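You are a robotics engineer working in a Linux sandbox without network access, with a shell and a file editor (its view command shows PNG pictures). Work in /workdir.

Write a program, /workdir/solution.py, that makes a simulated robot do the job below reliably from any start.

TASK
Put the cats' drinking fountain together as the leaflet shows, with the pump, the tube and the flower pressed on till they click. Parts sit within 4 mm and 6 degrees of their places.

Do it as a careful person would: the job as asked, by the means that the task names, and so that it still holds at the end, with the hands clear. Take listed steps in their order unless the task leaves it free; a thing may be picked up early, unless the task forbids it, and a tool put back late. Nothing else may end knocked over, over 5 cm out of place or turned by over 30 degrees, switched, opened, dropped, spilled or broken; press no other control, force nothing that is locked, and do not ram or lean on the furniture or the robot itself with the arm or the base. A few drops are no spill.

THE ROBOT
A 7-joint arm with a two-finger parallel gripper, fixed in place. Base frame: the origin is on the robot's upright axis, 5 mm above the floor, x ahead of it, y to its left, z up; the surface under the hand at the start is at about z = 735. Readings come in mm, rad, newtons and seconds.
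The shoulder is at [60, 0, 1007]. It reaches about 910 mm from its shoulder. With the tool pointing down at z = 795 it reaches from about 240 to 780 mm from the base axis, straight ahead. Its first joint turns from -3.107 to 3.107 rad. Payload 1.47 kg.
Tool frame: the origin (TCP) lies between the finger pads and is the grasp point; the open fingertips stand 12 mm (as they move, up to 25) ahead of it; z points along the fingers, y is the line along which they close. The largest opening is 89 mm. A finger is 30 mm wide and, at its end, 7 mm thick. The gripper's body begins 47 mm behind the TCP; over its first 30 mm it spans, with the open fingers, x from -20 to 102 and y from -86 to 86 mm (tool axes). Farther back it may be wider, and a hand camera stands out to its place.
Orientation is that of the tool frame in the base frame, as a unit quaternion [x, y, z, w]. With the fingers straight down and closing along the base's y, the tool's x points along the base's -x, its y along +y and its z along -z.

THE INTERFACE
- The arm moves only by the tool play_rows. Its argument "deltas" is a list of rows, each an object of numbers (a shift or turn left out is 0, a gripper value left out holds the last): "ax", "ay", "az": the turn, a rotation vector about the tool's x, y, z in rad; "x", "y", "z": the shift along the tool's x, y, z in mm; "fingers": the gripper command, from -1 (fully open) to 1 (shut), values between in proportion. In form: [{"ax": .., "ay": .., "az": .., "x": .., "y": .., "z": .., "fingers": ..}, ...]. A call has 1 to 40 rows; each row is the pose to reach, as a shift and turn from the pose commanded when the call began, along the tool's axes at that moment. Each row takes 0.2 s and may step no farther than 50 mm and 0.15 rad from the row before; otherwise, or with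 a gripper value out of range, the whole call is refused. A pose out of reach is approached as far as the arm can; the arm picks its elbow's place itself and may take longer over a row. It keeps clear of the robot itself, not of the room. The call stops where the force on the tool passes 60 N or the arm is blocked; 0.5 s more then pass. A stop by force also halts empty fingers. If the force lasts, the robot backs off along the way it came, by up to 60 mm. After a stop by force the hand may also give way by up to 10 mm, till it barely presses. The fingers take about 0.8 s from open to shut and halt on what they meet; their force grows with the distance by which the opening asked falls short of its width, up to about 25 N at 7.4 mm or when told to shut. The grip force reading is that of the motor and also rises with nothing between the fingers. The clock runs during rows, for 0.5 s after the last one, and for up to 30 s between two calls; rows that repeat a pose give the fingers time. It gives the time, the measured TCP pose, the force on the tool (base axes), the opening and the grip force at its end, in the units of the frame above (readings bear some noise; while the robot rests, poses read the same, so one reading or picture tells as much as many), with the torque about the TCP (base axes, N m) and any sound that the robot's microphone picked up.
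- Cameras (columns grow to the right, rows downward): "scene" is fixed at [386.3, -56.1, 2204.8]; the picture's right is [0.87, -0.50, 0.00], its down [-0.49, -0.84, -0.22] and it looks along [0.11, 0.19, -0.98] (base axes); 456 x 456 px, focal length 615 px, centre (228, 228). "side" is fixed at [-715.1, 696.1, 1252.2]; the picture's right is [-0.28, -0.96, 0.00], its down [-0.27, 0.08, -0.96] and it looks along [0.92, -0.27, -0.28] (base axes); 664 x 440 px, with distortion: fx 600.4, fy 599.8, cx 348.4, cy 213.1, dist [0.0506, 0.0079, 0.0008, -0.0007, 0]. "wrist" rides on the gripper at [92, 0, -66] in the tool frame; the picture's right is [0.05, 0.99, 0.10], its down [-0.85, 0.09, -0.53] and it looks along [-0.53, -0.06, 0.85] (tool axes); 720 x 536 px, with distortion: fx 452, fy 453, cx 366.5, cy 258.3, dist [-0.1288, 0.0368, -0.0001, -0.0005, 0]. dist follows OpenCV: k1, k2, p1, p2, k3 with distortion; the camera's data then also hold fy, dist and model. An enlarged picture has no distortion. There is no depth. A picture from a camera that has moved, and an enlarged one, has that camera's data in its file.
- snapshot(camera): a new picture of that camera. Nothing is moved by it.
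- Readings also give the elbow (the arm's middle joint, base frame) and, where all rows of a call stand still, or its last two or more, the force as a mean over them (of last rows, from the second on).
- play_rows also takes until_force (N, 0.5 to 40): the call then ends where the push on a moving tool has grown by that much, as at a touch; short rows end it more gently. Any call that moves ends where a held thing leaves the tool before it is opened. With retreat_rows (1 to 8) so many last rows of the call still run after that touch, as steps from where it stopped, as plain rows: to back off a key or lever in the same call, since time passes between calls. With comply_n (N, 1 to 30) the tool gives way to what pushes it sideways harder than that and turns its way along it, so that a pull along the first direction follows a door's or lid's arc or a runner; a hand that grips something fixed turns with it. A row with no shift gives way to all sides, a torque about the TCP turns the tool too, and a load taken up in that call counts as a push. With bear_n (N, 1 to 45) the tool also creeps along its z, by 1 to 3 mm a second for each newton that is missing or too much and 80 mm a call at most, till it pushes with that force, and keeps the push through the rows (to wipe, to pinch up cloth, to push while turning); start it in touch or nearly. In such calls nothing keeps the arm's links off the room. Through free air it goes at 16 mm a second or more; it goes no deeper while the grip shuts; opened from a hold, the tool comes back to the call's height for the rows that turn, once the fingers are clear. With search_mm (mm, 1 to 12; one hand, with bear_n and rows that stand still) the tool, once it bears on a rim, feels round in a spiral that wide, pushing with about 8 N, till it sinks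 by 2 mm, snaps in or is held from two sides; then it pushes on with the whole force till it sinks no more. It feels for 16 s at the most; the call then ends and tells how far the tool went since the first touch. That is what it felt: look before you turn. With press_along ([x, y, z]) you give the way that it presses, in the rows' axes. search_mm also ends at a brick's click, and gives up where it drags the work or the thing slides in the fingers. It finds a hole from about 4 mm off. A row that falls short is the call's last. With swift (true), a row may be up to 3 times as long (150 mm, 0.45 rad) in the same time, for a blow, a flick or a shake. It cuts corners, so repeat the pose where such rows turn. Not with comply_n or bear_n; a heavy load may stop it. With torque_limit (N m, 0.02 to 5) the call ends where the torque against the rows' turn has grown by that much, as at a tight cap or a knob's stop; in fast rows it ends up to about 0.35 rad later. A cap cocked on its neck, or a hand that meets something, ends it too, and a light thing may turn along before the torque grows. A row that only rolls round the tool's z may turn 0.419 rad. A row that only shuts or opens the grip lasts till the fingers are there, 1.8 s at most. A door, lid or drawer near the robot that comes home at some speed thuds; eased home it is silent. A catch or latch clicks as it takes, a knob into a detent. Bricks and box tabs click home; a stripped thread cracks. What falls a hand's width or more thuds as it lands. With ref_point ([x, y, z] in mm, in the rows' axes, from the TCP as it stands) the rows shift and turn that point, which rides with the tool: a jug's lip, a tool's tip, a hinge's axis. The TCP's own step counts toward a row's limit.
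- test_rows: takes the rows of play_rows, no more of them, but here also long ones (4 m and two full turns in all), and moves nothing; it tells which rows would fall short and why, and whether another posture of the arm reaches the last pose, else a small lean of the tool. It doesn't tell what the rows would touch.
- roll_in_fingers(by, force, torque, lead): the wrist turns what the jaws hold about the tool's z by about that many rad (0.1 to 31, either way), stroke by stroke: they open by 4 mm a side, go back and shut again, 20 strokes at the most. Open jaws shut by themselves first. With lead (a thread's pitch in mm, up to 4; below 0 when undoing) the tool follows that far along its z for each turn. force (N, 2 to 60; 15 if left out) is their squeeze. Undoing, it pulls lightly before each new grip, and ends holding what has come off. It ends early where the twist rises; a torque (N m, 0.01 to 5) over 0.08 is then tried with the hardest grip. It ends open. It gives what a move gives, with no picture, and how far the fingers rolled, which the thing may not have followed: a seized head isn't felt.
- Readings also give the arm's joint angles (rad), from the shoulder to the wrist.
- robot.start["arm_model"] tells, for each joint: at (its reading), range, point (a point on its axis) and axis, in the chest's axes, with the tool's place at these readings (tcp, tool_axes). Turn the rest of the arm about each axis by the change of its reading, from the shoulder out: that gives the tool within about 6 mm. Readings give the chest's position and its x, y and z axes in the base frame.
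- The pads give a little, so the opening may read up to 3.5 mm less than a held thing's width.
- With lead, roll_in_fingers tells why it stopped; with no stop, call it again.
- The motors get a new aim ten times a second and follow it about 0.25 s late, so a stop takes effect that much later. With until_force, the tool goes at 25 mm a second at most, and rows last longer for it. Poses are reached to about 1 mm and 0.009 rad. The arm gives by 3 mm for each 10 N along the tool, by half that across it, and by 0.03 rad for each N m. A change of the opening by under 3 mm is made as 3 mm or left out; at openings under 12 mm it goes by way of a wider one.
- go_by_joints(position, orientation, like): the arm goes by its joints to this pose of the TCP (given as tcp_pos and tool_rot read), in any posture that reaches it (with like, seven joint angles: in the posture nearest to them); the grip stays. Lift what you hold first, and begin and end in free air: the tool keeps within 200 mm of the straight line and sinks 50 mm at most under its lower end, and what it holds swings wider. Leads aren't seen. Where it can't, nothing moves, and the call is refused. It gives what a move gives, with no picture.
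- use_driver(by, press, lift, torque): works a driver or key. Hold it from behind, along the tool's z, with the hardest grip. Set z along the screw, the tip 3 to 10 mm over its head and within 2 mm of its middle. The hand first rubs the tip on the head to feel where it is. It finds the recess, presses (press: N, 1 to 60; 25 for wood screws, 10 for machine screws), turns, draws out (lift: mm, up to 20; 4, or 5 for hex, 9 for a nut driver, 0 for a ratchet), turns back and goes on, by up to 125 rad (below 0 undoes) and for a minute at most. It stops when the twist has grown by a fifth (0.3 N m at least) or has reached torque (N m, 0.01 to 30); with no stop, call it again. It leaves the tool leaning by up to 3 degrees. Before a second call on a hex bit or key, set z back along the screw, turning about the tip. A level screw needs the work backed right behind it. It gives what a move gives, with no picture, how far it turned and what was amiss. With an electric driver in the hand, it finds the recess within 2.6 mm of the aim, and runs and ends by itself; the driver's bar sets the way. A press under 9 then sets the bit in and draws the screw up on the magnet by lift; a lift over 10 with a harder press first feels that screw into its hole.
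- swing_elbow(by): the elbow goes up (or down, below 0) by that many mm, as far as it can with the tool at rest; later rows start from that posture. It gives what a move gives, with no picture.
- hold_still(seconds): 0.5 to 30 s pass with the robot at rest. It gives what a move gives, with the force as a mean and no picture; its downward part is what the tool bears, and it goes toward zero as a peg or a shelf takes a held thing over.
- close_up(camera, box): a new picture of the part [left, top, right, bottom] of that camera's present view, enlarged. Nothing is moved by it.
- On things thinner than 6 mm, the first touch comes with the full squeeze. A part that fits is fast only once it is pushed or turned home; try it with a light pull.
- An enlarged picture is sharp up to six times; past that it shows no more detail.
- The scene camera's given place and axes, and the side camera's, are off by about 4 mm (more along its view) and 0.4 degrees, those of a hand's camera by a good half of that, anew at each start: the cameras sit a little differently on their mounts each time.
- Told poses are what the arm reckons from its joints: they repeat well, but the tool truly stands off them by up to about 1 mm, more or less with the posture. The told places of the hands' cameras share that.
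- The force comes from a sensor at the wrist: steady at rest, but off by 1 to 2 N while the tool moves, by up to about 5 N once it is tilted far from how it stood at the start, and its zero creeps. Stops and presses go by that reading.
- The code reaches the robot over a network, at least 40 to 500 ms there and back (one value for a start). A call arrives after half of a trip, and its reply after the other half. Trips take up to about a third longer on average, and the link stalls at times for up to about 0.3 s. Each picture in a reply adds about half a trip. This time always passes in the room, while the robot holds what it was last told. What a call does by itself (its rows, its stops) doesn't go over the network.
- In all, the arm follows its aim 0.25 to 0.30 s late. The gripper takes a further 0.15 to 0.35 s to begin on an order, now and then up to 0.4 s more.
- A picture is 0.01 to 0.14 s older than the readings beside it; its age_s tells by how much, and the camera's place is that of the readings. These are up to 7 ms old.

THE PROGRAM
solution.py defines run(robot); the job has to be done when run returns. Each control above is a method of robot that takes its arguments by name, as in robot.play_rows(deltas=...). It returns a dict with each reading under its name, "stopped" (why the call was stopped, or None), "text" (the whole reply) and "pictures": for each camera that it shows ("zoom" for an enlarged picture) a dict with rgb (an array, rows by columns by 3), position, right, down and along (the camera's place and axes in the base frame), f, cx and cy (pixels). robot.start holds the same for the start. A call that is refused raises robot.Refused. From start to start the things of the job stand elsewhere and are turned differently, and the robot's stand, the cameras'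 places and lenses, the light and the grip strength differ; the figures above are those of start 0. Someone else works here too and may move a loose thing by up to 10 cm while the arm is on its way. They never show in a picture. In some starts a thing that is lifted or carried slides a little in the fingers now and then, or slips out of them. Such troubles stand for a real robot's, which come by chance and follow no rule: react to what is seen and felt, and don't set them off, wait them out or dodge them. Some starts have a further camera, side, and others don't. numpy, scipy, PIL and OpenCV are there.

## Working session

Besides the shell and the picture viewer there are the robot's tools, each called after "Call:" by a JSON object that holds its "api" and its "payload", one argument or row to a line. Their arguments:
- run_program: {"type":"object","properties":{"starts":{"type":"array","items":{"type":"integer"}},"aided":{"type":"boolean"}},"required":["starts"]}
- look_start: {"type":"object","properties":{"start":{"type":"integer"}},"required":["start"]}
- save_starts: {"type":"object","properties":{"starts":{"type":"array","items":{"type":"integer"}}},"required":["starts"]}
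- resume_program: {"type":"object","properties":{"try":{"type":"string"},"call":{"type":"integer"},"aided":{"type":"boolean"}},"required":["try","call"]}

Start 0 reads:
t: 0.0
tcp_pos: [202.1, 307.4, 1038.9]
tool_rot: [0.0, 1.0, -0.001, 0.0]
wrist_force: [0.0, 0.0, 0.0]
wrist_torque: [0.0, 0.0, 0.0]
gripper_width: 88.8
finger_force: 0.1
joint angles: [1.115, -0.478, 0.019, 2.286, 0.009, 1.335, -2.012]
elbow: [20.1, -78.9, 1291.0]
chest position: [0.0, -0.1, 1006.9]
chest axes: [[1.0, -0.0001, 0.0], [0.0001, 1.0, 0.0], [0.0, 0.0, 1.0]]
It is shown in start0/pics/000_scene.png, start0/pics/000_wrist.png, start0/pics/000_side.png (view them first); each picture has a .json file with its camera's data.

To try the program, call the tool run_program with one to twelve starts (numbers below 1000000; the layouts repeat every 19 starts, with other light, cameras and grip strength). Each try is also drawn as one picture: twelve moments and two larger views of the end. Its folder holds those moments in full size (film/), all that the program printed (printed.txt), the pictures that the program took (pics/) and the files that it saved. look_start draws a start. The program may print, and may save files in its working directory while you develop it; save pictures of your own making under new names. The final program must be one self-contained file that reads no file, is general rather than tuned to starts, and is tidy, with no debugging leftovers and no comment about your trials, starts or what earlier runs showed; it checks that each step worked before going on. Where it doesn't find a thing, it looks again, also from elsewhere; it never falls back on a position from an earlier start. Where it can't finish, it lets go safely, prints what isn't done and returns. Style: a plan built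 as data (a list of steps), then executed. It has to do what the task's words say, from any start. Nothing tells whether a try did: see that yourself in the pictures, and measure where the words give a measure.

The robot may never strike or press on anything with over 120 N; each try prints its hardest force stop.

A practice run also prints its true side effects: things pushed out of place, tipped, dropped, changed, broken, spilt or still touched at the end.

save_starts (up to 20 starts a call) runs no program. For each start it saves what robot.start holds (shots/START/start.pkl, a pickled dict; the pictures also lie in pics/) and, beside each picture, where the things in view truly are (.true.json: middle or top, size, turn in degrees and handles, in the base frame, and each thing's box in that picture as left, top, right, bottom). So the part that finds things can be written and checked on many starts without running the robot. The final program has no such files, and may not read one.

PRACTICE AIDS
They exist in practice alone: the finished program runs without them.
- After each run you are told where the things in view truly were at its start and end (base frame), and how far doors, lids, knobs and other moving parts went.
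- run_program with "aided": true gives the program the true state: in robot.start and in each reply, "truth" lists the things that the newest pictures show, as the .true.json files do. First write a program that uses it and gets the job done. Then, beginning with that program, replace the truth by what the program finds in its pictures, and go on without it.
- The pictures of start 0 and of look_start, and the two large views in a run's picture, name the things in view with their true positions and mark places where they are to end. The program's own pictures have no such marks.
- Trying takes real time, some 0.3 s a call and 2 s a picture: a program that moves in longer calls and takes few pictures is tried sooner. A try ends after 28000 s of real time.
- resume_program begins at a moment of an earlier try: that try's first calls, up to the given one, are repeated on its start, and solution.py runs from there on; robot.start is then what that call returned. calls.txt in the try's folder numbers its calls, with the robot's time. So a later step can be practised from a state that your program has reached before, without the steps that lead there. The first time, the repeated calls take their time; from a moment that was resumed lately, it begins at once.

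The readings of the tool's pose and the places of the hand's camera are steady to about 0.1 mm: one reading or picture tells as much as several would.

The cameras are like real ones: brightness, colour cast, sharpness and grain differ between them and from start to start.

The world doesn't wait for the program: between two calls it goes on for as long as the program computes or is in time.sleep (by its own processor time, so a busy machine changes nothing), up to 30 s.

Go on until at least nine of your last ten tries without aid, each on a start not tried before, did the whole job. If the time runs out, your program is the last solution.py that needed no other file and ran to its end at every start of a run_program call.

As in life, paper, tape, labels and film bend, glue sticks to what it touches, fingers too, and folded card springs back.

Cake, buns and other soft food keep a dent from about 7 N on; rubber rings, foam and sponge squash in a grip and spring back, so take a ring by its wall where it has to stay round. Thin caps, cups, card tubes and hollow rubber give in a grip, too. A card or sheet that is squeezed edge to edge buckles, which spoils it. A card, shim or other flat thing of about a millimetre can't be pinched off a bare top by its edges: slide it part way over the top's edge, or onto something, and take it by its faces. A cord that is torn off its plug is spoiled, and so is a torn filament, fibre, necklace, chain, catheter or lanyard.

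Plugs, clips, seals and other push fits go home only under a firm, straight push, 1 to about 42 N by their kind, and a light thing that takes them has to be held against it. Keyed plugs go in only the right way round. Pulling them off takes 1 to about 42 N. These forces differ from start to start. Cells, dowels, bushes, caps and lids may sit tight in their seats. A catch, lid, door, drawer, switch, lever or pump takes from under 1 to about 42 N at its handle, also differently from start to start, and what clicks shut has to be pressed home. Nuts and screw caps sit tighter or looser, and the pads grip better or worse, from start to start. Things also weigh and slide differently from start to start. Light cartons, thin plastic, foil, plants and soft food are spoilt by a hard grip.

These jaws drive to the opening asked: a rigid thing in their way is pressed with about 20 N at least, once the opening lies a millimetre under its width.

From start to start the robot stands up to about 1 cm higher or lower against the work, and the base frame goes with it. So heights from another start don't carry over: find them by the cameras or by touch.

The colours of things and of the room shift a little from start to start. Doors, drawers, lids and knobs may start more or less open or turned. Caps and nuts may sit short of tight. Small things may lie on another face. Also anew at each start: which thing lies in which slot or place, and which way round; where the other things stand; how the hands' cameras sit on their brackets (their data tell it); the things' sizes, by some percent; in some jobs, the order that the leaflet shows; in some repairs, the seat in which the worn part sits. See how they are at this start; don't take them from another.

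```bash
cd /workdir; ls -laR . | head -50; cat start0/pics/*.json; nproc; python3 -V
```

```text
.:
total 16
drwxr-xr-x  4 agent agent 4096 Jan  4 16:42 .
drwxr-xr-x 22 root  root  4096 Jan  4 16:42 ..
drwxr-xr-x  2 agent agent 4096 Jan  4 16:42 pics
drwxr-xr-x  3 agent agent 4096 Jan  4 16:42 start0

./pics:
total 8
drwxr-xr-x 2 agent agent 4096 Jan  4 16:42 .
drwxr-xr-x 4 agent agent 4096 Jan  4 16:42 ..

./start0:
total 12
drwxr-xr-x 3 agent agent 4096 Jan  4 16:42 .
drwxr-xr-x 4 agent agent 4096 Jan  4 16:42 ..
drwxr-xr-x 2 agent agent 4096 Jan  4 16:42 pics

./start0/pics:
total 1280
drwxr-xr-x 2 agent agent   4096 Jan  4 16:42 .
drwxr-xr-x 3 agent agent   4096 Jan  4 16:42 ..
-rw-r--r-- 1 agent agent    195 Jan  1  1970 000_scene.json
-rw-r--r-- 1 agent agent 297576 Jan  1  1970 000_scene.png
-rw-r--r-- 1 agent agent    276 Jan  1  1970 000_side.json
-rw-r--r-- 1 agent agent 408073 Jan  1  1970 000_side.png
-rw-r--r-- 1 agent agent    275 Jan  1  1970 000_wrist.json
-rw-r--r-- 1 agent agent 580035 Jan  1  1970 000_wrist.png
{"position": [386.3, -56.1, 2204.8], "right": [0.8651, -0.5017, 0.0], "down": [-0.4897, -0.8444, -0.2172], "along": [0.109, 0.1879, -0.9761], "f": 615.1, "cx": 228.0, "cy": 228.0, "age_s": 0.053}{"position": [-715.1, 696.1, 1252.2], "right": [-0.2818, -0.9595, 0.0], "down": [-0.2682, 0.0788, -0.9601], "along": [0.9212, -0.2706, -0.2795], "f": 600.4, "cx": 348.4, "cy": 213.1, "fy": 599.8, "dist": [0.0506, 0.0079, 0.0008, -0.0007, 0], "model": "radial", "age_s": 0.041}{"position": [109.8, 308.4, 1105.0], "right": [-0.0441, 0.9944, -0.096], "down": [0.8462, 0.0883, 0.5255], "along": [0.531, -0.058, -0.8453], "f": 452.0, "cx": 366.5, "cy": 258.3, "fy": 453.0, "dist": [-0.1288, 0.0368, -0.0001, -0.0005, 0], "model": "radial", "age_s": 0.019}2
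Python 3.13.15
```

View /workdir/start0/pics/000_scene.png

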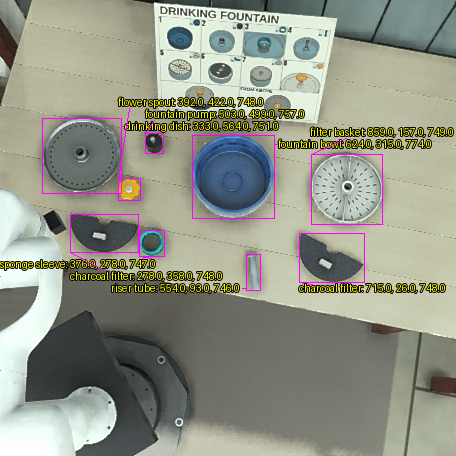

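View /workdir/start0/pics/000_wrist.png

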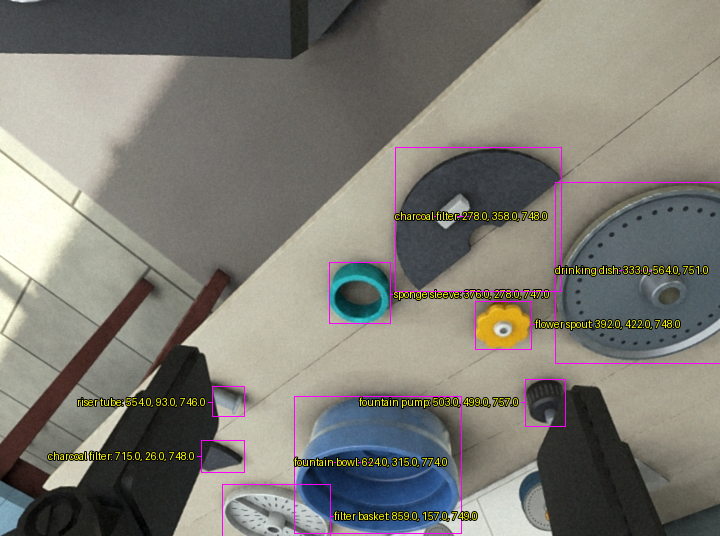

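View /workdir/start0/pics/000_side.png

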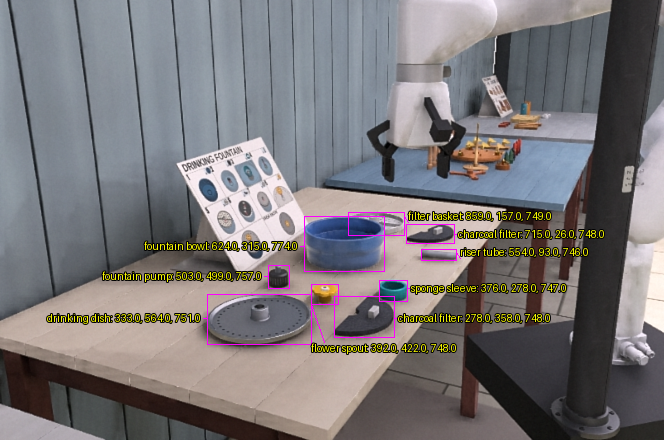

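Call:
{"api": "save_starts", "payload": {
  "starts": [0,1,2,3,4,5,6,7,8,9,10,11,12,13,14,15,16,17,18,19]
}}

```text
shots/0: start.pkl, pics/000_scene.true.json, pics/000_wrist.true.json, pics/000_side.true.json
shots/1: start.pkl, pics/000_scene.true.json, pics/000_wrist.true.json, pics/000_side.true.json
shots/2: start.pkl, pics/000_scene.true.json, pics/000_wrist.true.json, pics/000_side.true.json
shots/3: start.pkl, pics/000_scene.true.json, pics/000_wrist.true.json, pics/000_side.true.json
shots/4: start.pkl, pics/000_scene.true.json, pics/000_wrist.true.json, pics/000_side.true.json
shots/5: start.pkl, pics/000_scene.true.json, pics/000_wrist.true.json, pics/000_side.true.json
shots/6: start.pkl, pics/000_scene.true.json, pics/000_wrist.true.json, pics/000_side.true.json
shots/7: start.pkl, pics/000_scene.true.json, pics/000_wrist.true.json, pics/000_side.true.json
shots/8: start.pkl, pics/000_scene.true.json, pics/000_wrist.true.json, pics/000_side.true.json
shots/9: start.pkl, pics/000_scene.true.json, pics/000_wrist.true.json, pics/000_side.true.json
shots/10: start.pkl, pics/000_scene.true.json, pics/000_wrist.true.json, pics/000_side.true.json
shots/11: start.pkl, pics/000_scene.true.json, pics/000_wrist.true.json, pics/000_side.true.json
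shots/12: start.pkl, pics/000_scene.true.json, pics/000_wrist.true.json, pics/000_side.true.json
shots/13: start.pkl, pics/000_scene.true.json, pics/000_wrist.true.json, pics/000_side.true.json
shots/14: start.pkl, pics/000_scene.true.json, pics/000_wrist.true.json, pics/000_side.true.json
shots/15: start.pkl, pics/000_scene.true.json, pics/000_wrist.true.json, pics/000_side.true.json
shots/16: start.pkl, pics/000_scene.true.json, pics/000_wrist.true.json, pics/000_side.true.json
shots/17: start.pkl, pics/000_scene.true.json, pics/000_wrist.true.json, pics/000_side.true.json
shots/18: start.pkl, pics/000_scene.true.json, pics/000_wrist.true.json, pics/000_side.true.json
shots/19: start.pkl, pics/000_scene.true.json, pics/000_wrist.true.json, pics/000_side.true.json
```

```bash
cd /workdir; cat > solution.py <<'E'
import numpy as np, pickle
from PIL import Image
def run(robot):
    s=robot.start
    for k,v in s.items():
        if k!='pictures': print(k, v)
    print([a for a in dir(robot) if not a.startswith('_')])
    r=robot.close_up(camera='scene', box=[150,0,340,130])
    print(r['text']); print({k:(v if k!='rgb' else v.shape) for k,v in r['pictures']['zoom'].items()})
    for b in ([150,10,250,90],[235,20,335,100],[160,55,260,135],[235,55,335,135]):
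        r=robot.close_up(camera='scene', box=b)
    r=robot.close_up(camera='side', box=[170,130,310,270])
    r=robot.close_up(camera='side', box=[260,240,420,350])
    r=robot.close_up(camera='side', box=[300,190,470,290])
E
```

```text
(no output)
```

Call:
{"api": "run_program", "payload": {
  "starts": [0],
  "aided": true
}}

```text
start 0: the program ran to its end; ended at 1 s after 8 calls; force stops 0; side effects: none; picture: runs/002_start0/film.png
truly, at the start (base frame, mm): fountain bowl middle [624.0, 315.0, 774.0], turned -70.0 degrees; sponge sleeve middle [376.0, 278.0, 747.0], turned -102.0 degrees; filter basket middle [859.0, 157.0, 749.0], turned 51.0 degrees; charcoal filter middle [278.0, 358.0, 748.0], turned 140.0 degrees; charcoal filter middle [715.0, 26.0, 748.0], turned 122.0 degrees; drinking dish middle [333.0, 564.0, 751.0], turned 24.0 degrees; fountain pump middle [503.0, 499.0, 757.0], turned -42.0 degrees; riser tube middle [554.0, 93.0, 746.0], turned -113.0 degrees; flower spout middle [392.0, 422.0, 748.0], turned 73.0 degrees
truly, at the end (base frame, mm): fountain bowl middle [624.0, 315.0, 774.0], turned -70.0 degrees; sponge sleeve middle [376.0, 278.0, 747.0], turned -102.0 degrees; filter basket middle [859.0, 157.0, 749.0], turned 51.0 degrees; charcoal filter middle [278.0, 358.0, 748.0], turned 140.0 degrees; charcoal filter middle [715.0, 26.0, 748.0], turned 122.0 degrees; drinking dish middle [333.0, 564.0, 751.0], turned 24.0 degrees; fountain pump middle [503.0, 499.0, 757.0], turned -42.0 degrees; riser tube middle [554.0, 93.0, 746.0], turned -113.0 degrees; flower spout middle [392.0, 422.0, 748.0], turned 73.0 degrees
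0]
chest position [0.0, -0.1, 1006.9]
chest axes [[1.0, -0.0001, 0.0], [0.0001, 1.0, 0.0], [0.0, 0.0, 1.0]]
truth [{'name': 'fountain bowl', 'centre': [624.0, 315.0, 774.0], 'size': [196.0, 196.0, 79.0], 'yaw': -70.0, 'tilt': 0, 'foot_top_z': [735.0, 813.0]}, {'name': 'sponge sleeve', 'centre': [376.0, 278.0, 747.0], 'size': [58.0, 58.0, 24.0], 'yaw': -102.0, 'tilt': 0, 'foot_top_z': [735.0, 759.0]}, {'name': 'filter basket', 'centre': [859.0, 157.0, 749.0], 'size': [176.0, 176.0, 28.0], 'yaw': 51.0, 'tilt': 0, 'foot_top_z': [735.0, 763.0]}, {'name': 'charcoal filter', 'centre': [278.0, 358.0, 748.0], 'size': [166.0, 81.0, 26.0], 'yaw': 140.0, 'tilt': 0, 'foot_top_z': [735.0, 761.0]}, {'name': 'charcoal filter', 'centre': [715.0, 26.0, 748.0], 'size': [166.0, 81.0, 26.0], 'yaw': 122.0, 'tilt': 0, 'foot_top_z': [735.0, 761.0]}, {'name': 'drinking dish', 'centre': [333.0, 564.0, 751.0], 'size': [196.0, 196.0, 32.0], 'yaw': 24.0, 'tilt': 0, 'foot_top_z': [735.0, 767.0]}, {'name': 'fountain pump', 'centre': [503.0, 499.0, 757.0], 'size': [44.0, 44.0, 44.0], 'yaw': -42.0, 'tilt': 0, 'foot_top_z': [735.0, 779.0]}, {'name': 'riser tube', 'centre': [554.0, 93.0, 746.0], 'size': [25.0, 25.0, 86.0], 'yaw': -113.0, 'tilt': 93, 'foot_top_z': [731.0, 760.0]}, {'name': 'flower spout', 'centre': [392.0, 422.0, 748.0], 'size': [52.0, 52.0, 27.0], 'yaw': 73.0, 'tilt': 0, 'foot_top_z': [735.0, 762.0]}]
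arm_model {'at': [1.11474, -0.47839, 0.01833, 2.28708, 0.00855, 1.33448, -2.01219], 'range': [[-3.05433, 3.05433], [-2.02458, 2.05949], [-3.05433, 3.05433], [-0.05236, 3.15905], [-3.05433, 3.05433], [-1.65806, 3.10669], [-3.05433, 3.05433]], 'point': [[60.0, 0.0, 0.0], [60.0, 0.0, 0.0], [0.6, -121.1, 260.1], [20.2, -78.9, 284.3], [169.8, 238.8, 278.8], [169.8, 238.8, 278.8], [202.2, 307.4, 181.7]], 'axis': [[0.0, 0.0, 1.0], [-0.8978, 0.4404, 0.0], [-0.2028, -0.4134, 0.8877], [-0.9048, 0.4257, -0.0085], [0.4155, 0.8785, -0.2357], [-0.904, 0.4275, -0.0001], [-0.0005, -0.0015, -1.0]], 'slides': [False, False, False, False, False, False, False], 'tcp': [202.1, 307.2, 31.9], 'tool_axes': [[-1.0, 0.0003, 0.0005], [0.0003, 1.0, -0.0015], [-0.0005, -0.0015, -1.0]]}
['Refused', 'start']
2.40 times; it has an f, cx and cy of its own
{'position': array([ 386.3,  -56.1, 2204.8]), 'right': array([ 0.8651, -0.5017,  0.    ]), 'down': array([-0.4897, -0.8444, -0.2172]), 'along': array([ 0.109 ,  0.1879, -0.9761]), 'f': 1476.3, 'cx': 187.2, 'cy': 547.2, 'age_s': 0.046, 'rgb': (456, 456, 3)}
```

```bash
cd /workdir; ls -R runs | head -60; cat runs/002_start0/printed.txt | head -30; cat runs/002_start0/calls.txt; cat shots/0/pics/000_scene.true.json; ls shots/0/pics; python3 -c "
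from PIL import Image
import glob
fs=sorted(glob.glob('runs/002_start0/pics/*zoom*.png'))
print(fs)
W=Image.new('RGB',(1824,1400))
for i,f in enumerate(fs[1:5]):
    im=Image.open(f); print(im.size)
    W.paste(im.resize((700,700),Image.LANCZOS),((i%2)*700,(i//2)*700))
W.crop((0,0,1400,1400)).save('pics/leaf.png')
"
```

```text
runs:
002_start0

runs/002_start0:
calls.txt
film
film.png
pics
printed.txt
solution.py

runs/002_start0/film:
00_0s.png
01_0s.png
02_0s.png
03_0s.png
04_0s.png
05_0s.png
06_1s.png
07_1s.png
08_1s.png
09_1s.png
10_1s.png
11_1s.png

runs/002_start0/pics:
000_scene.json
000_scene.png
000_side.json
000_side.png
000_wrist.json
000_wrist.png
001_zoom.json
001_zoom.png
002_zoom.json
002_zoom.png
003_zoom.json
003_zoom.png
004_zoom.json
004_zoom.png
005_zoom.json
005_zoom.png
006_zoom.json
006_zoom.png
007_zoom.json
007_zoom.png
008_zoom.json
008_zoom.png
stopped None
text t: 0.0
tcp_pos: [202.1, 307.4, 1038.9]
tool_rot: [0.0, 1.0, -0.001, 0.0]
wrist_force: [0.0, 0.0, 0.0]
wrist_torque: [0.0, 0.0, 0.0]
gripper_width: 88.8
finger_force: 0.1
joint angles: [1.115, -0.478, 0.019, 2.286, 0.009, 1.335, -2.012]
elbow: [20.1, -78.9, 1291.0]
chest position: [0.0, -0.1, 1006.9]
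chest axes: [[1.0, -0.0001, 0.0], [0.0001, 1.0, 0.0], [0.0, 0.0, 1.0]]
t 0.0
tcp_pos [202.1, 307.4, 1038.9]
tool_rot [0.0, 1.0, -0.001, 0.0]
wrist_force [0.0, 0.0, 0.0]
wrist_torque [0.0, 0.0, 0.0]
gripper_width 88.8
finger_force 0.1
joint angles [1.115, -0.478, 0.019, 2.286, 0.009, 1.335, -2.012]
elbow [20.1, -78.9, 1291.0]
chest position [0.0, -0.1, 1006.9]
chest axes [[1.0, -0.0001, 0.0], [0.0001, 1.0, 0.0], [0.0, 0.0, 1.0]]
truth [{'name': 'fountain bowl', 'centre': [624.0, 315.0, 774.0], 'size': [196.0, 196.0, 79.0], 'yaw': -70.0, 'tilt': 0, 'foot_top_z': [735.0, 813.0]}, {'name': 'sponge sleeve', 'centre': [376.0, 278.0, 747.0], 'size': [58.0, 58.0, 24.0], 'yaw': -102.0, 'tilt': 0, 'foot_top_z': [735.0, 759.0]}, {'name': 'filter basket', 'centre': [859.0, 157.0, 749.0], 'size': [176.0, 176.0, 28.0], 'yaw': 51.0, 'tilt': 0, 'foot_top_z': [735.0, 763.0]}, {'name': 'charcoal filter', 'centre': [278.0, 358.0, 748.0], 'size': [166.0, 81.0, 26.0], 'yaw': 140.0, 'tilt': 0, 'foot_top_z': [735.0, 761.0]}, {'name': 'charcoal filter', 'centre': [715.0, 26.0, 748.0], 'size': [166.0, 81.0, 26.0], 'yaw': 122.0, 'tilt': 0, 'foot_top_z': [735.0, 761.0]}, {'name': 'drinking dish', 'centre': [333.0, 564.0, 751.0], 'size': [196.0, 196.0, 32.0], 'yaw': 24.0, 'tilt': 0, 'foot_top_z': [735.0, 767.0]}, {'name': 'fountain pump', 'centre': [503.0, 499.0, 757.0], 'size': [44.0, 44.0, 44.0], 'yaw': -42.0, 'tilt': 0, 'foot_top_z': [735.0, 779.0]}, {'name': 'riser tube', 'centre': [554.0, 93.0, 746.0], 'size': [25.0, 25.0, 86.0], 'yaw': -113.0, 'tilt': 93, 'foot_top_z': [731.0, 760.0]}, {'name': 'flower spout', 'centre': [392.0, 422.0, 748.0], 'size': [52.0, 52.0, 27.0], 'yaw': 73.0, 'tilt': 0, 'foot_top_z': [735.0, 762.0]}]
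arm_model {'at': [1.11474, -0.47839, 0.01833, 2.28708, 0.00855, 1.33448, -2.01219], 'range': [[-3.05433, 3.05433], [-2.02458, 2.05949], [-3.05433, 3.05433], [-0.05236, 3.15905], [-3.05433, 3.05433], [-1.65806, 3.10669], [-3.05433, 3.05433]], 'point': [[60.0, 0.0, 0.0], [60.0, 0.0, 0.0], [0.6, -121.1, 260.1], [20.2, -78.9, 284.3], [169.8, 238.8, 278.8], [169.8, 238.8, 278.8], [202.2, 307.4, 181.7]], 'axis': [[0.0, 0.0, 1.0], [-0.8978, 0.4404, 0.0], [-0.2028, -0.4134, 0.8877], [-0.9048, 0.4257, -0.0085], [0.4155, 0.8785, -0.2357], [-0.904, 0.4275, -0.0001], [-0.0005, -0.0015, -1.0]], 'slides': [False, False, False, False, False, False, False], 'tcp': [202.1, 307.2, 31.9], 'tool_axes': [[-1.0, 0.0003, 0.0005], [0.0003, 1.0, -0.0015], [-0.0005, -0.0015, -1.0]]}
['Refused', 'start']
2.40 times; it has an f, cx and cy of its own
{'position': array([ 386.3,  -56.1, 2204.8]), 'right': array([ 0.8651, -0.5017,  0.    ]), 'down': array([-0.4897, -0.8444, -0.2172]), 'along': array([ 0.109 ,  0.1879, -0.9761]), 'f': 1476.3, 'cx': 187.2, 'cy': 547.2, 'age_s': 0.046, 'rgb': (456, 456, 3)}
1 0.1 s close_up
2 0.2 s close_up
3 0.3 s close_up
4 0.5 s close_up
5 0.6 s close_up
6 0.7 s close_up
7 0.8 s close_up
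8 1.0 s close_up
{"time_s": 0.0, "things": [{"name": "fountain bowl", "centre": [624.0, 315.0, 774.0], "size": [196.0, 196.0, 79.0], "yaw": -70.0, "tilt": 0, "foot_top_z": [735.0, 813.0], "box": [192, 135, 274, 218]}, {"name": "sponge sleeve", "centre": [376.0, 278.0, 747.0], "size": [58.0, 58.0, 24.0], "yaw": -102.0, "tilt": 0, "foot_top_z": [735.0, 759.0], "box": [139, 230, 164, 256]}, {"name": "filter basket", "centre": [859.0, 157.0, 749.0], "size": [176.0, 176.0, 28.0], "yaw": 51.0, "tilt": 0, "foot_top_z": [735.0, 763.0], "box": [311, 154, 382, 224]}, {"name": "charcoal filter", "centre": [278.0, 358.0, 748.0], "size": [166.0, 81.0, 26.0], "yaw": 140.0, "tilt": 0, "foot_top_z": [735.0, 761.0], "box": [70, 214, 138, 252]}, {"name": "charcoal filter", "centre": [715.0, 26.0, 748.0], "size": [166.0, 81.0, 26.0], "yaw": 122.0, "tilt": 0, "foot_top_z": [735.0, 761.0], "box": [299, 233, 364, 282]}, {"name": "drinking dish", "centre": [333.0, 564.0, 751.0], "size": [196.0, 196.0, 32.0], "yaw": 24.0, "tilt": 0, "foot_top_z": [735.0, 767.0], "box": [42, 118, 121, 193]}, {"name": "fountain pump", "centre": [503.0, 499.0, 757.0], "size": [44.0, 44.0, 44.0], "yaw": -42.0, "tilt": 0, "foot_top_z": [735.0, 779.0], "box": [145, 133, 163, 153]}, {"name": "riser tube", "centre": [554.0, 93.0, 746.0], "size": [25.0, 25.0, 86.0], "yaw": -113.0, "tilt": 93, "foot_top_z": [731.0, 760.0], "box": [246, 254, 260, 290]}, {"name": "flower spout", "centre": [392.0, 422.0, 748.0], "size": [52.0, 52.0, 27.0], "yaw": 73.0, "tilt": 0, "foot_top_z": [735.0, 762.0], "box": [118, 178, 140, 200]}]}000_scene.json
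000_scene.png
000_scene.true.json
000_side.json
000_side.png
000_side.true.json
000_wrist.json
000_wrist.png
000_wrist.true.json
['runs/002_start0/pics/001_zoom.png', 'runs/002_start0/pics/002_zoom.png', 'runs/002_start0/pics/003_zoom.png', 'runs/002_start0/pics/004_zoom.png', 'runs/002_start0/pics/005_zoom.png', 'runs/002_start0/pics/006_zoom.png', 'runs/002_start0/pics/007_zoom.png', 'runs/002_start0/pics/008_zoom.png']
(456, 456)
(456, 456)
(456, 456)
(456, 456)
```

View /workdir/pics/leaf.png

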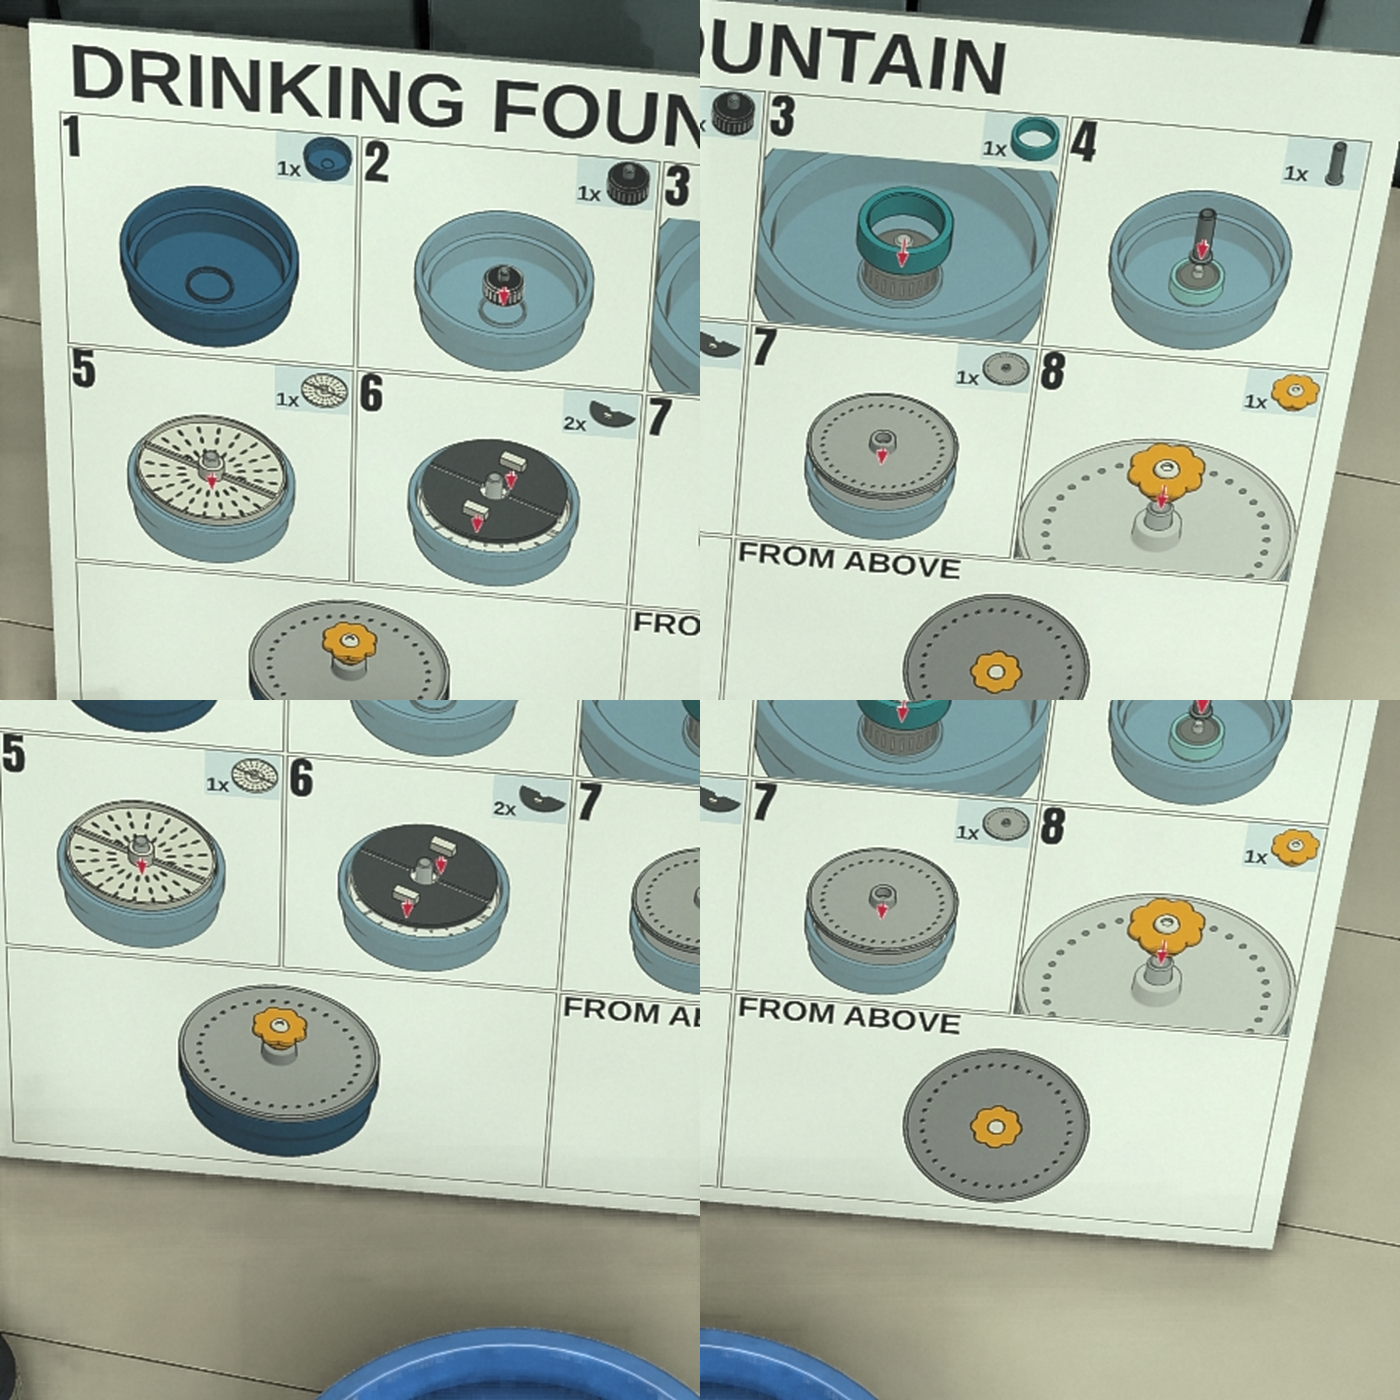

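```bash
cd /workdir; python3 -c "
from PIL import Image
import glob, json, pickle
import numpy as np
for part in range(2):
    W=Image.new('RGB',(456*4,456*3))
    for j,i in enumerate(range(part*10,part*10+10)):
        im=Image.open(f'shots/{i}/pics/000_scene.png')
        W.paste(im,((j%4)*456,(j//4)*456))
    W.save(f'pics/all{part}.png')
for i in range(20):
    s=pickle.load(open(f'shots/{i}/start.pkl','rb'))
    p=s['pictures']
    print(i, s['tcp_pos'], s['tool_rot'], {k:(v['rgb'].shape, v['f']) for k,v in p.items()}, p['scene']['position'], p['side']['position'] if 'side' in p else None)
    for t in json.load(open(f'shots/{i}/pics/000_scene.true.json'))['things']:
        if i<4 or t['name'] in('riser tube','fountain bowl') or t['tilt']: print('    ',t['name'],t['centre'],t['size'],t['yaw'],t['tilt'],t['foot_top_z'])
"

```

```text
0 [202.1, 307.4, 1038.9] [0.0, 1.0, -0.001, 0.0] {'scene': ((456, 456, 3), 615.1), 'wrist': ((536, 720, 3), 452.0), 'side': ((440, 664, 3), 600.4)} [ 386.3  -56.1 2204.8] [-715.1  696.1 1252.2]
     fountain bowl [624.0, 315.0, 774.0] [196.0, 196.0, 79.0] -70.0 0 [735.0, 813.0]
     sponge sleeve [376.0, 278.0, 747.0] [58.0, 58.0, 24.0] -102.0 0 [735.0, 759.0]
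     filter basket [859.0, 157.0, 749.0] [176.0, 176.0, 28.0] 51.0 0 [735.0, 763.0]
     charcoal filter [278.0, 358.0, 748.0] [166.0, 81.0, 26.0] 140.0 0 [735.0, 761.0]
     charcoal filter [715.0, 26.0, 748.0] [166.0, 81.0, 26.0] 122.0 0 [735.0, 761.0]
     drinking dish [333.0, 564.0, 751.0] [196.0, 196.0, 32.0] 24.0 0 [735.0, 767.0]
     fountain pump [503.0, 499.0, 757.0] [44.0, 44.0, 44.0] -42.0 0 [735.0, 779.0]
     riser tube [554.0, 93.0, 746.0] [25.0, 25.0, 86.0] -113.0 93 [731.0, 760.0]
     flower spout [392.0, 422.0, 748.0] [52.0, 52.0, 27.0] 73.0 0 [735.0, 762.0]
1 [415.1, -150.1, 1086.9] [-0.002, 1.0, 0.0, 0.001] {'scene': ((456, 456, 3), 473.6), 'wrist': ((536, 720, 3), 474.0), 'side': ((440, 664, 3), 537.7)} [ 211.8  -30.9 1900.2] [-475.6  639.6 1148.8]
     fountain bowl [546.0, 295.0, 788.0] [206.0, 206.0, 83.0] -58.0 0 [746.0, 829.0]
     sponge sleeve [461.0, 134.0, 759.0] [62.0, 62.0, 25.0] 166.0 0 [746.0, 772.0]
     filter basket [796.0, 78.0, 761.0] [185.0, 185.0, 30.0] -45.0 0 [747.0, 776.0]
     charcoal filter [285.0, 343.0, 760.0] [175.0, 85.0, 28.0] 136.0 0 [747.0, 774.0]
     charcoal filter [659.0, -50.0, 760.0] [175.0, 85.0, 28.0] -43.0 0 [747.0, 774.0]
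     drinking dish [366.0, 626.0, 763.0] [206.0, 206.0, 34.0] 28.0 0 [747.0, 780.0]
     fountain pump [564.0, 111.0, 770.0] [47.0, 47.0, 47.0] -76.0 0 [746.0, 793.0]
     riser tube [361.0, 252.0, 758.0] [27.0, 27.0, 90.0] 40.0 93 [743.0, 773.0]
     flower spout [291.0, 496.0, 761.0] [55.0, 55.0, 29.0] 46.0 0 [747.0, 775.0]
2 [-34.1, 357.0, 1011.2] [-0.001, 1.0, 0.0, 0.0] {'scene': ((456, 456, 3), 429.9), 'wrist': ((536, 720, 3), 432.3), 'side': ((440, 664, 3), 600.4)} [ 243.7  124.7 1900. ] [1375.3  -48.4 1477.7]
     fountain bowl [222.0, 624.0, 781.0] [190.0, 190.0, 76.0] -5.0 0 [742.0, 819.0]
     sponge sleeve [426.0, 436.0, 754.0] [57.0, 57.0, 23.0] -91.0 0 [742.0, 766.0]
     filter basket [541.0, 591.0, 756.0] [170.0, 170.0, 27.0] 3.0 0 [742.0, 770.0]
     charcoal filter [-84.0, 463.0, 755.0] [161.0, 78.0, 25.0] -30.0 0 [742.0, 768.0]
     charcoal filter [588.0, 415.0, 755.0] [161.0, 78.0, 25.0] -145.0 0 [742.0, 768.0]
     drinking dish [-119.0, 709.0, 758.0] [190.0, 190.0, 31.0] -8.0 0 [742.0, 774.0]
     fountain pump [87.0, 408.0, 764.0] [43.0, 43.0, 43.0] 116.0 0 [742.0, 785.0]
     riser tube [273.0, 397.0, 753.0] [24.0, 24.0, 83.0] 25.0 93 [739.0, 767.0]
     flower spout [43.0, 598.0, 756.0] [51.0, 51.0, 26.0] -22.0 0 [742.0, 769.0]
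3 [269.2, 322.8, 1040.3] [0.0, 1.0, 0.0, 0.0] {'scene': ((456, 456, 3), 383.1), 'wrist': ((536, 720, 3), 405.7), 'side': ((440, 664, 3), 584.4)} [ 571.7 -139.6 1864.1] [-320.7  680.2 1080. ]
     fountain bowl [602.0, 188.0, 768.0] [181.0, 181.0, 73.0] -37.0 0 [732.0, 805.0]
     sponge sleeve [530.0, 50.0, 743.0] [54.0, 54.0, 22.0] 16.0 0 [732.0, 754.0]
     filter basket [443.0, 523.0, 745.0] [163.0, 163.0, 26.0] -19.0 0 [732.0, 758.0]
     charcoal filter [283.0, 394.0, 744.0] [154.0, 75.0, 24.0] -51.0 0 [732.0, 756.0]
     charcoal filter [704.0, -127.0, 744.0] [154.0, 75.0, 24.0] -52.0 0 [732.0, 756.0]
     drinking dish [816.0, 11.0, 747.0] [181.0, 181.0, 30.0] 28.0 0 [732.0, 762.0]
     fountain pump [628.0, -20.0, 753.0] [41.0, 41.0, 41.0] 179.0 0 [732.0, 773.0]
     riser tube [487.0, 311.0, 742.0] [23.0, 23.0, 79.0] -62.0 93 [729.0, 756.0]
     flower spout [625.0, 415.0, 745.0] [49.0, 49.0, 25.0] 168.0 0 [732.0, 757.0]
4 [407.6, 220.3, 1031.1] [0.0, 1.0, 0.001, 0.001] {'scene': ((456, 456, 3), 514.5), 'wrist': ((536, 720, 3), 450.7), 'side': ((440, 664, 3), 600.4)} [ 399.   202.6 1877.1] [1489.7 -110.5 1380.6]
     fountain bowl [418.0, 530.0, 774.0] [200.0, 200.0, 80.0] -32.0 0 [734.0, 814.0]
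     riser tube [238.0, 610.0, 745.0] [26.0, 26.0, 88.0] 165.0 93 [730.0, 760.0]
5 [330.6, 346.1, 1032.1] [-0.001, 1.0, 0.0, 0.0] {'scene': ((456, 456, 3), 414.2), 'wrist': ((536, 720, 3), 496.0), 'side': ((440, 664, 3), 594.5)} [ 536.9   99.9 1806.8] [-628.9  774.8 1187.7]
     fountain bowl [621.0, 348.0, 770.0] [189.0, 189.0, 76.0] -45.0 0 [732.0, 808.0]
     riser tube [429.0, 467.0, 742.0] [24.0, 24.0, 83.0] -54.0 93 [728.0, 756.0]
6 [365.6, 120.9, 1013.7] [-0.001, 1.0, 0.0, 0.001] {'scene': ((456, 456, 3), 622.0), 'wrist': ((536, 720, 3), 404.6), 'side': ((440, 664, 3), 606.4)} [  43.1 -123.6 2229.7] [ 481.1 -833.4 1216.7]
     fountain bowl [564.0, 184.0, 790.0] [210.0, 210.0, 84.0] -63.0 0 [748.0, 832.0]
     riser tube [297.0, 187.0, 759.0] [27.0, 27.0, 92.0] -147.0 93 [744.0, 775.0]
7 [391.8, 10.2, 1070.3] [0.0, 1.0, 0.0, -0.001] {'scene': ((456, 456, 3), 518.0), 'wrist': ((536, 720, 3), 449.4), 'side': ((440, 664, 3), 606.4)} [ 136.6  138.8 2259. ] [ 616.7 -752.3 1132.7]
     fountain bowl [640.0, 315.0, 790.0] [208.0, 208.0, 84.0] -41.0 0 [748.0, 831.0]
     riser tube [492.0, 423.0, 759.0] [27.0, 27.0, 91.0] -65.0 93 [744.0, 775.0]
8 [216.5, 407.9, 1050.0] [0.001, 1.0, 0.001, -0.001] {'scene': ((456, 456, 3), 454.8), 'wrist': ((536, 720, 3), 427.4), 'side': ((440, 664, 3), 594.5)} [ 4.9030e+02 -8.0000e-01  1.9015e+03] [-263.4  647.  1228.1]
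     fountain bowl [685.0, 301.0, 784.0] [181.0, 181.0, 73.0] -32.0 0 [747.0, 820.0]
     riser tube [663.0, 90.0, 757.0] [23.0, 23.0, 79.0] -15.0 93 [744.0, 771.0]
9 [246.7, 434.4, 1100.3] [-0.001, 1.0, 0.0, 0.0] {'scene': ((456, 456, 3), 472.2), 'wrist': ((536, 720, 3), 397.3), 'side': ((440, 664, 3), 567.3)} [ 443.8  -87.8 1923.9] [-366.2  523.2 1105.7]
     fountain bowl [642.0, 214.0, 782.0] [189.0, 189.0, 76.0] 52.0 0 [744.0, 820.0]
     riser tube [572.0, 436.0, 754.0] [24.0, 24.0, 83.0] 88.0 93 [740.0, 768.0]
10 [415.3, 224.2, 1039.4] [0.0, 1.0, 0.0, 0.001] {'scene': ((456, 456, 3), 567.3), 'wrist': ((536, 720, 3), 449.5), 'side': ((440, 664, 3), 606.4)} [ 260.2 -178.6 2233.3] [ 669.6 -753.5 1072.9]
     fountain bowl [544.0, 265.0, 774.0] [209.0, 209.0, 84.0] -35.0 0 [732.0, 816.0]
     riser tube [347.0, 363.0, 743.0] [27.0, 27.0, 92.0] 36.0 93 [728.0, 759.0]
11 [235.8, 466.3, 1065.9] [-0.002, 1.0, -0.001, 0.0] {'scene': ((456, 456, 3), 342.1), 'wrist': ((536, 720, 3), 451.9), 'side': ((440, 664, 3), 612.5)} [ 343.5  648.9 1896.9] [-1336.     47.   1627.8]
     fountain bowl [279.0, 584.0, 772.0] [203.0, 203.0, 82.0] -4.0 0 [731.0, 813.0]
     riser tube [146.0, 701.0, 743.0] [26.0, 26.0, 89.0] -108.0 93 [728.0, 758.0]
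12 [456.1, -80.0, 1079.5] [0.0, 1.0, -0.001, 0.0] {'scene': ((456, 456, 3), 381.6), 'wrist': ((536, 720, 3), 420.8), 'side': ((440, 664, 3), 553.8)} [ 507.1  -85.2 1873.4] [ 692.8 -762.9 1171.4]
     fountain bowl [607.0, 156.0, 769.0] [196.0, 196.0, 79.0] -53.0 0 [730.0, 809.0]
     riser tube [427.0, 266.0, 741.0] [25.0, 25.0, 86.0] 109.0 93 [726.0, 755.0]
13 [442.9, 272.1, 1045.1] [0.0, 1.0, 0.0, 0.0] {'scene': ((456, 456, 3), 556.5), 'wrist': ((536, 720, 3), 453.9), 'side': ((440, 664, 3), 588.6)} [2.2120e+02 1.1000e+00 2.2783e+03] [ 932.  -750.2 1124.3]
     fountain bowl [577.0, 232.0, 773.0] [195.0, 195.0, 78.0] -20.0 0 [734.0, 812.0]
     riser tube [753.0, 203.0, 745.0] [25.0, 25.0, 85.0] 69.0 93 [730.0, 759.0]
14 [456.9, 85.8, 1067.5] [-0.001, 1.0, 0.0, 0.0] {'scene': ((456, 456, 3), 410.5), 'wrist': ((536, 720, 3), 469.4), 'side': ((440, 664, 3), 529.2)} [  33.6  608.8 1789.9] [ 754.3 -371.3 1137. ]
     fountain bowl [462.0, 491.0, 785.0] [197.0, 197.0, 79.0] 43.0 0 [745.0, 825.0]
     riser tube [246.0, 390.0, 756.0] [25.0, 25.0, 86.0] 104.0 93 [742.0, 771.0]
15 [68.5, 514.6, 1072.5] [0.002, 1.0, 0.0, -0.001] {'scene': ((456, 456, 3), 386.5), 'wrist': ((536, 720, 3), 460.6), 'side': ((440, 664, 3), 530.3)} [ 375.5  126.6 1869.4] [-582.8  687.8 1327.2]
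     fountain bowl [362.0, 567.0, 788.0] [200.0, 200.0, 80.0] -41.0 0 [748.0, 829.0]
     riser tube [282.0, 672.0, 759.0] [26.0, 26.0, 88.0] -150.0 93 [745.0, 774.0]
16 [226.3, 375.5, 1061.6] [0.0, 1.0, 0.0, 0.0] {'scene': ((456, 456, 3), 450.7), 'wrist': ((536, 720, 3), 470.0), 'side': ((440, 664, 3), 472.5)} [ 290.2  169.1 1850. ] [ 686.8 -338.4 1311.8]
     fountain bowl [413.0, 504.0, 772.0] [187.0, 187.0, 75.0] -57.0 0 [734.0, 809.0]
     riser tube [325.0, 645.0, 775.0] [24.0, 24.0, 82.0] 25.0 0 [734.0, 816.0]
17 [444.2, 257.9, 1033.1] [-0.001, 1.0, 0.0, 0.0] {'scene': ((456, 456, 3), 453.0), 'wrist': ((536, 720, 3), 452.9), 'side': ((440, 664, 3), 594.5)} [ -48.3  466.  1837.1] [-436.2  923.5 1261.7]
     fountain bowl [407.0, 457.0, 779.0] [183.0, 183.0, 73.0] -74.0 0 [742.0, 815.0]
     riser tube [340.0, 655.0, 752.0] [24.0, 24.0, 80.0] 0.0 93 [739.0, 766.0]
18 [389.2, -250.6, 1098.4] [0.0, 1.0, 0.0, 0.0] {'scene': ((456, 456, 3), 483.9), 'wrist': ((536, 720, 3), 494.7), 'side': ((440, 664, 3), 600.4)} [ 393.4 -323.  1837.1] [ 742.6 -933.3 1090.4]
     fountain bowl [693.0, 38.0, 778.0] [180.0, 180.0, 72.0] -178.0 0 [742.0, 815.0]
     riser tube [364.0, 98.0, 752.0] [23.0, 23.0, 79.0] 157.0 93 [739.0, 766.0]
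19 [337.3, 361.1, 1074.7] [0.0, 1.0, 0.0, 0.0] {'scene': ((456, 456, 3), 623.9), 'wrist': ((536, 720, 3), 420.5), 'side': ((440, 664, 3), 561.2)} [ 570.3 -204.  2159.6] [ 945.  -542.2 1201.9]
     fountain bowl [624.0, 315.0, 774.0] [196.0, 196.0, 79.0] -70.0 0 [735.0, 813.0]
     riser tube [554.0, 92.0, 746.0] [25.0, 25.0, 86.0] -113.0 93 [731.0, 760.0]
```

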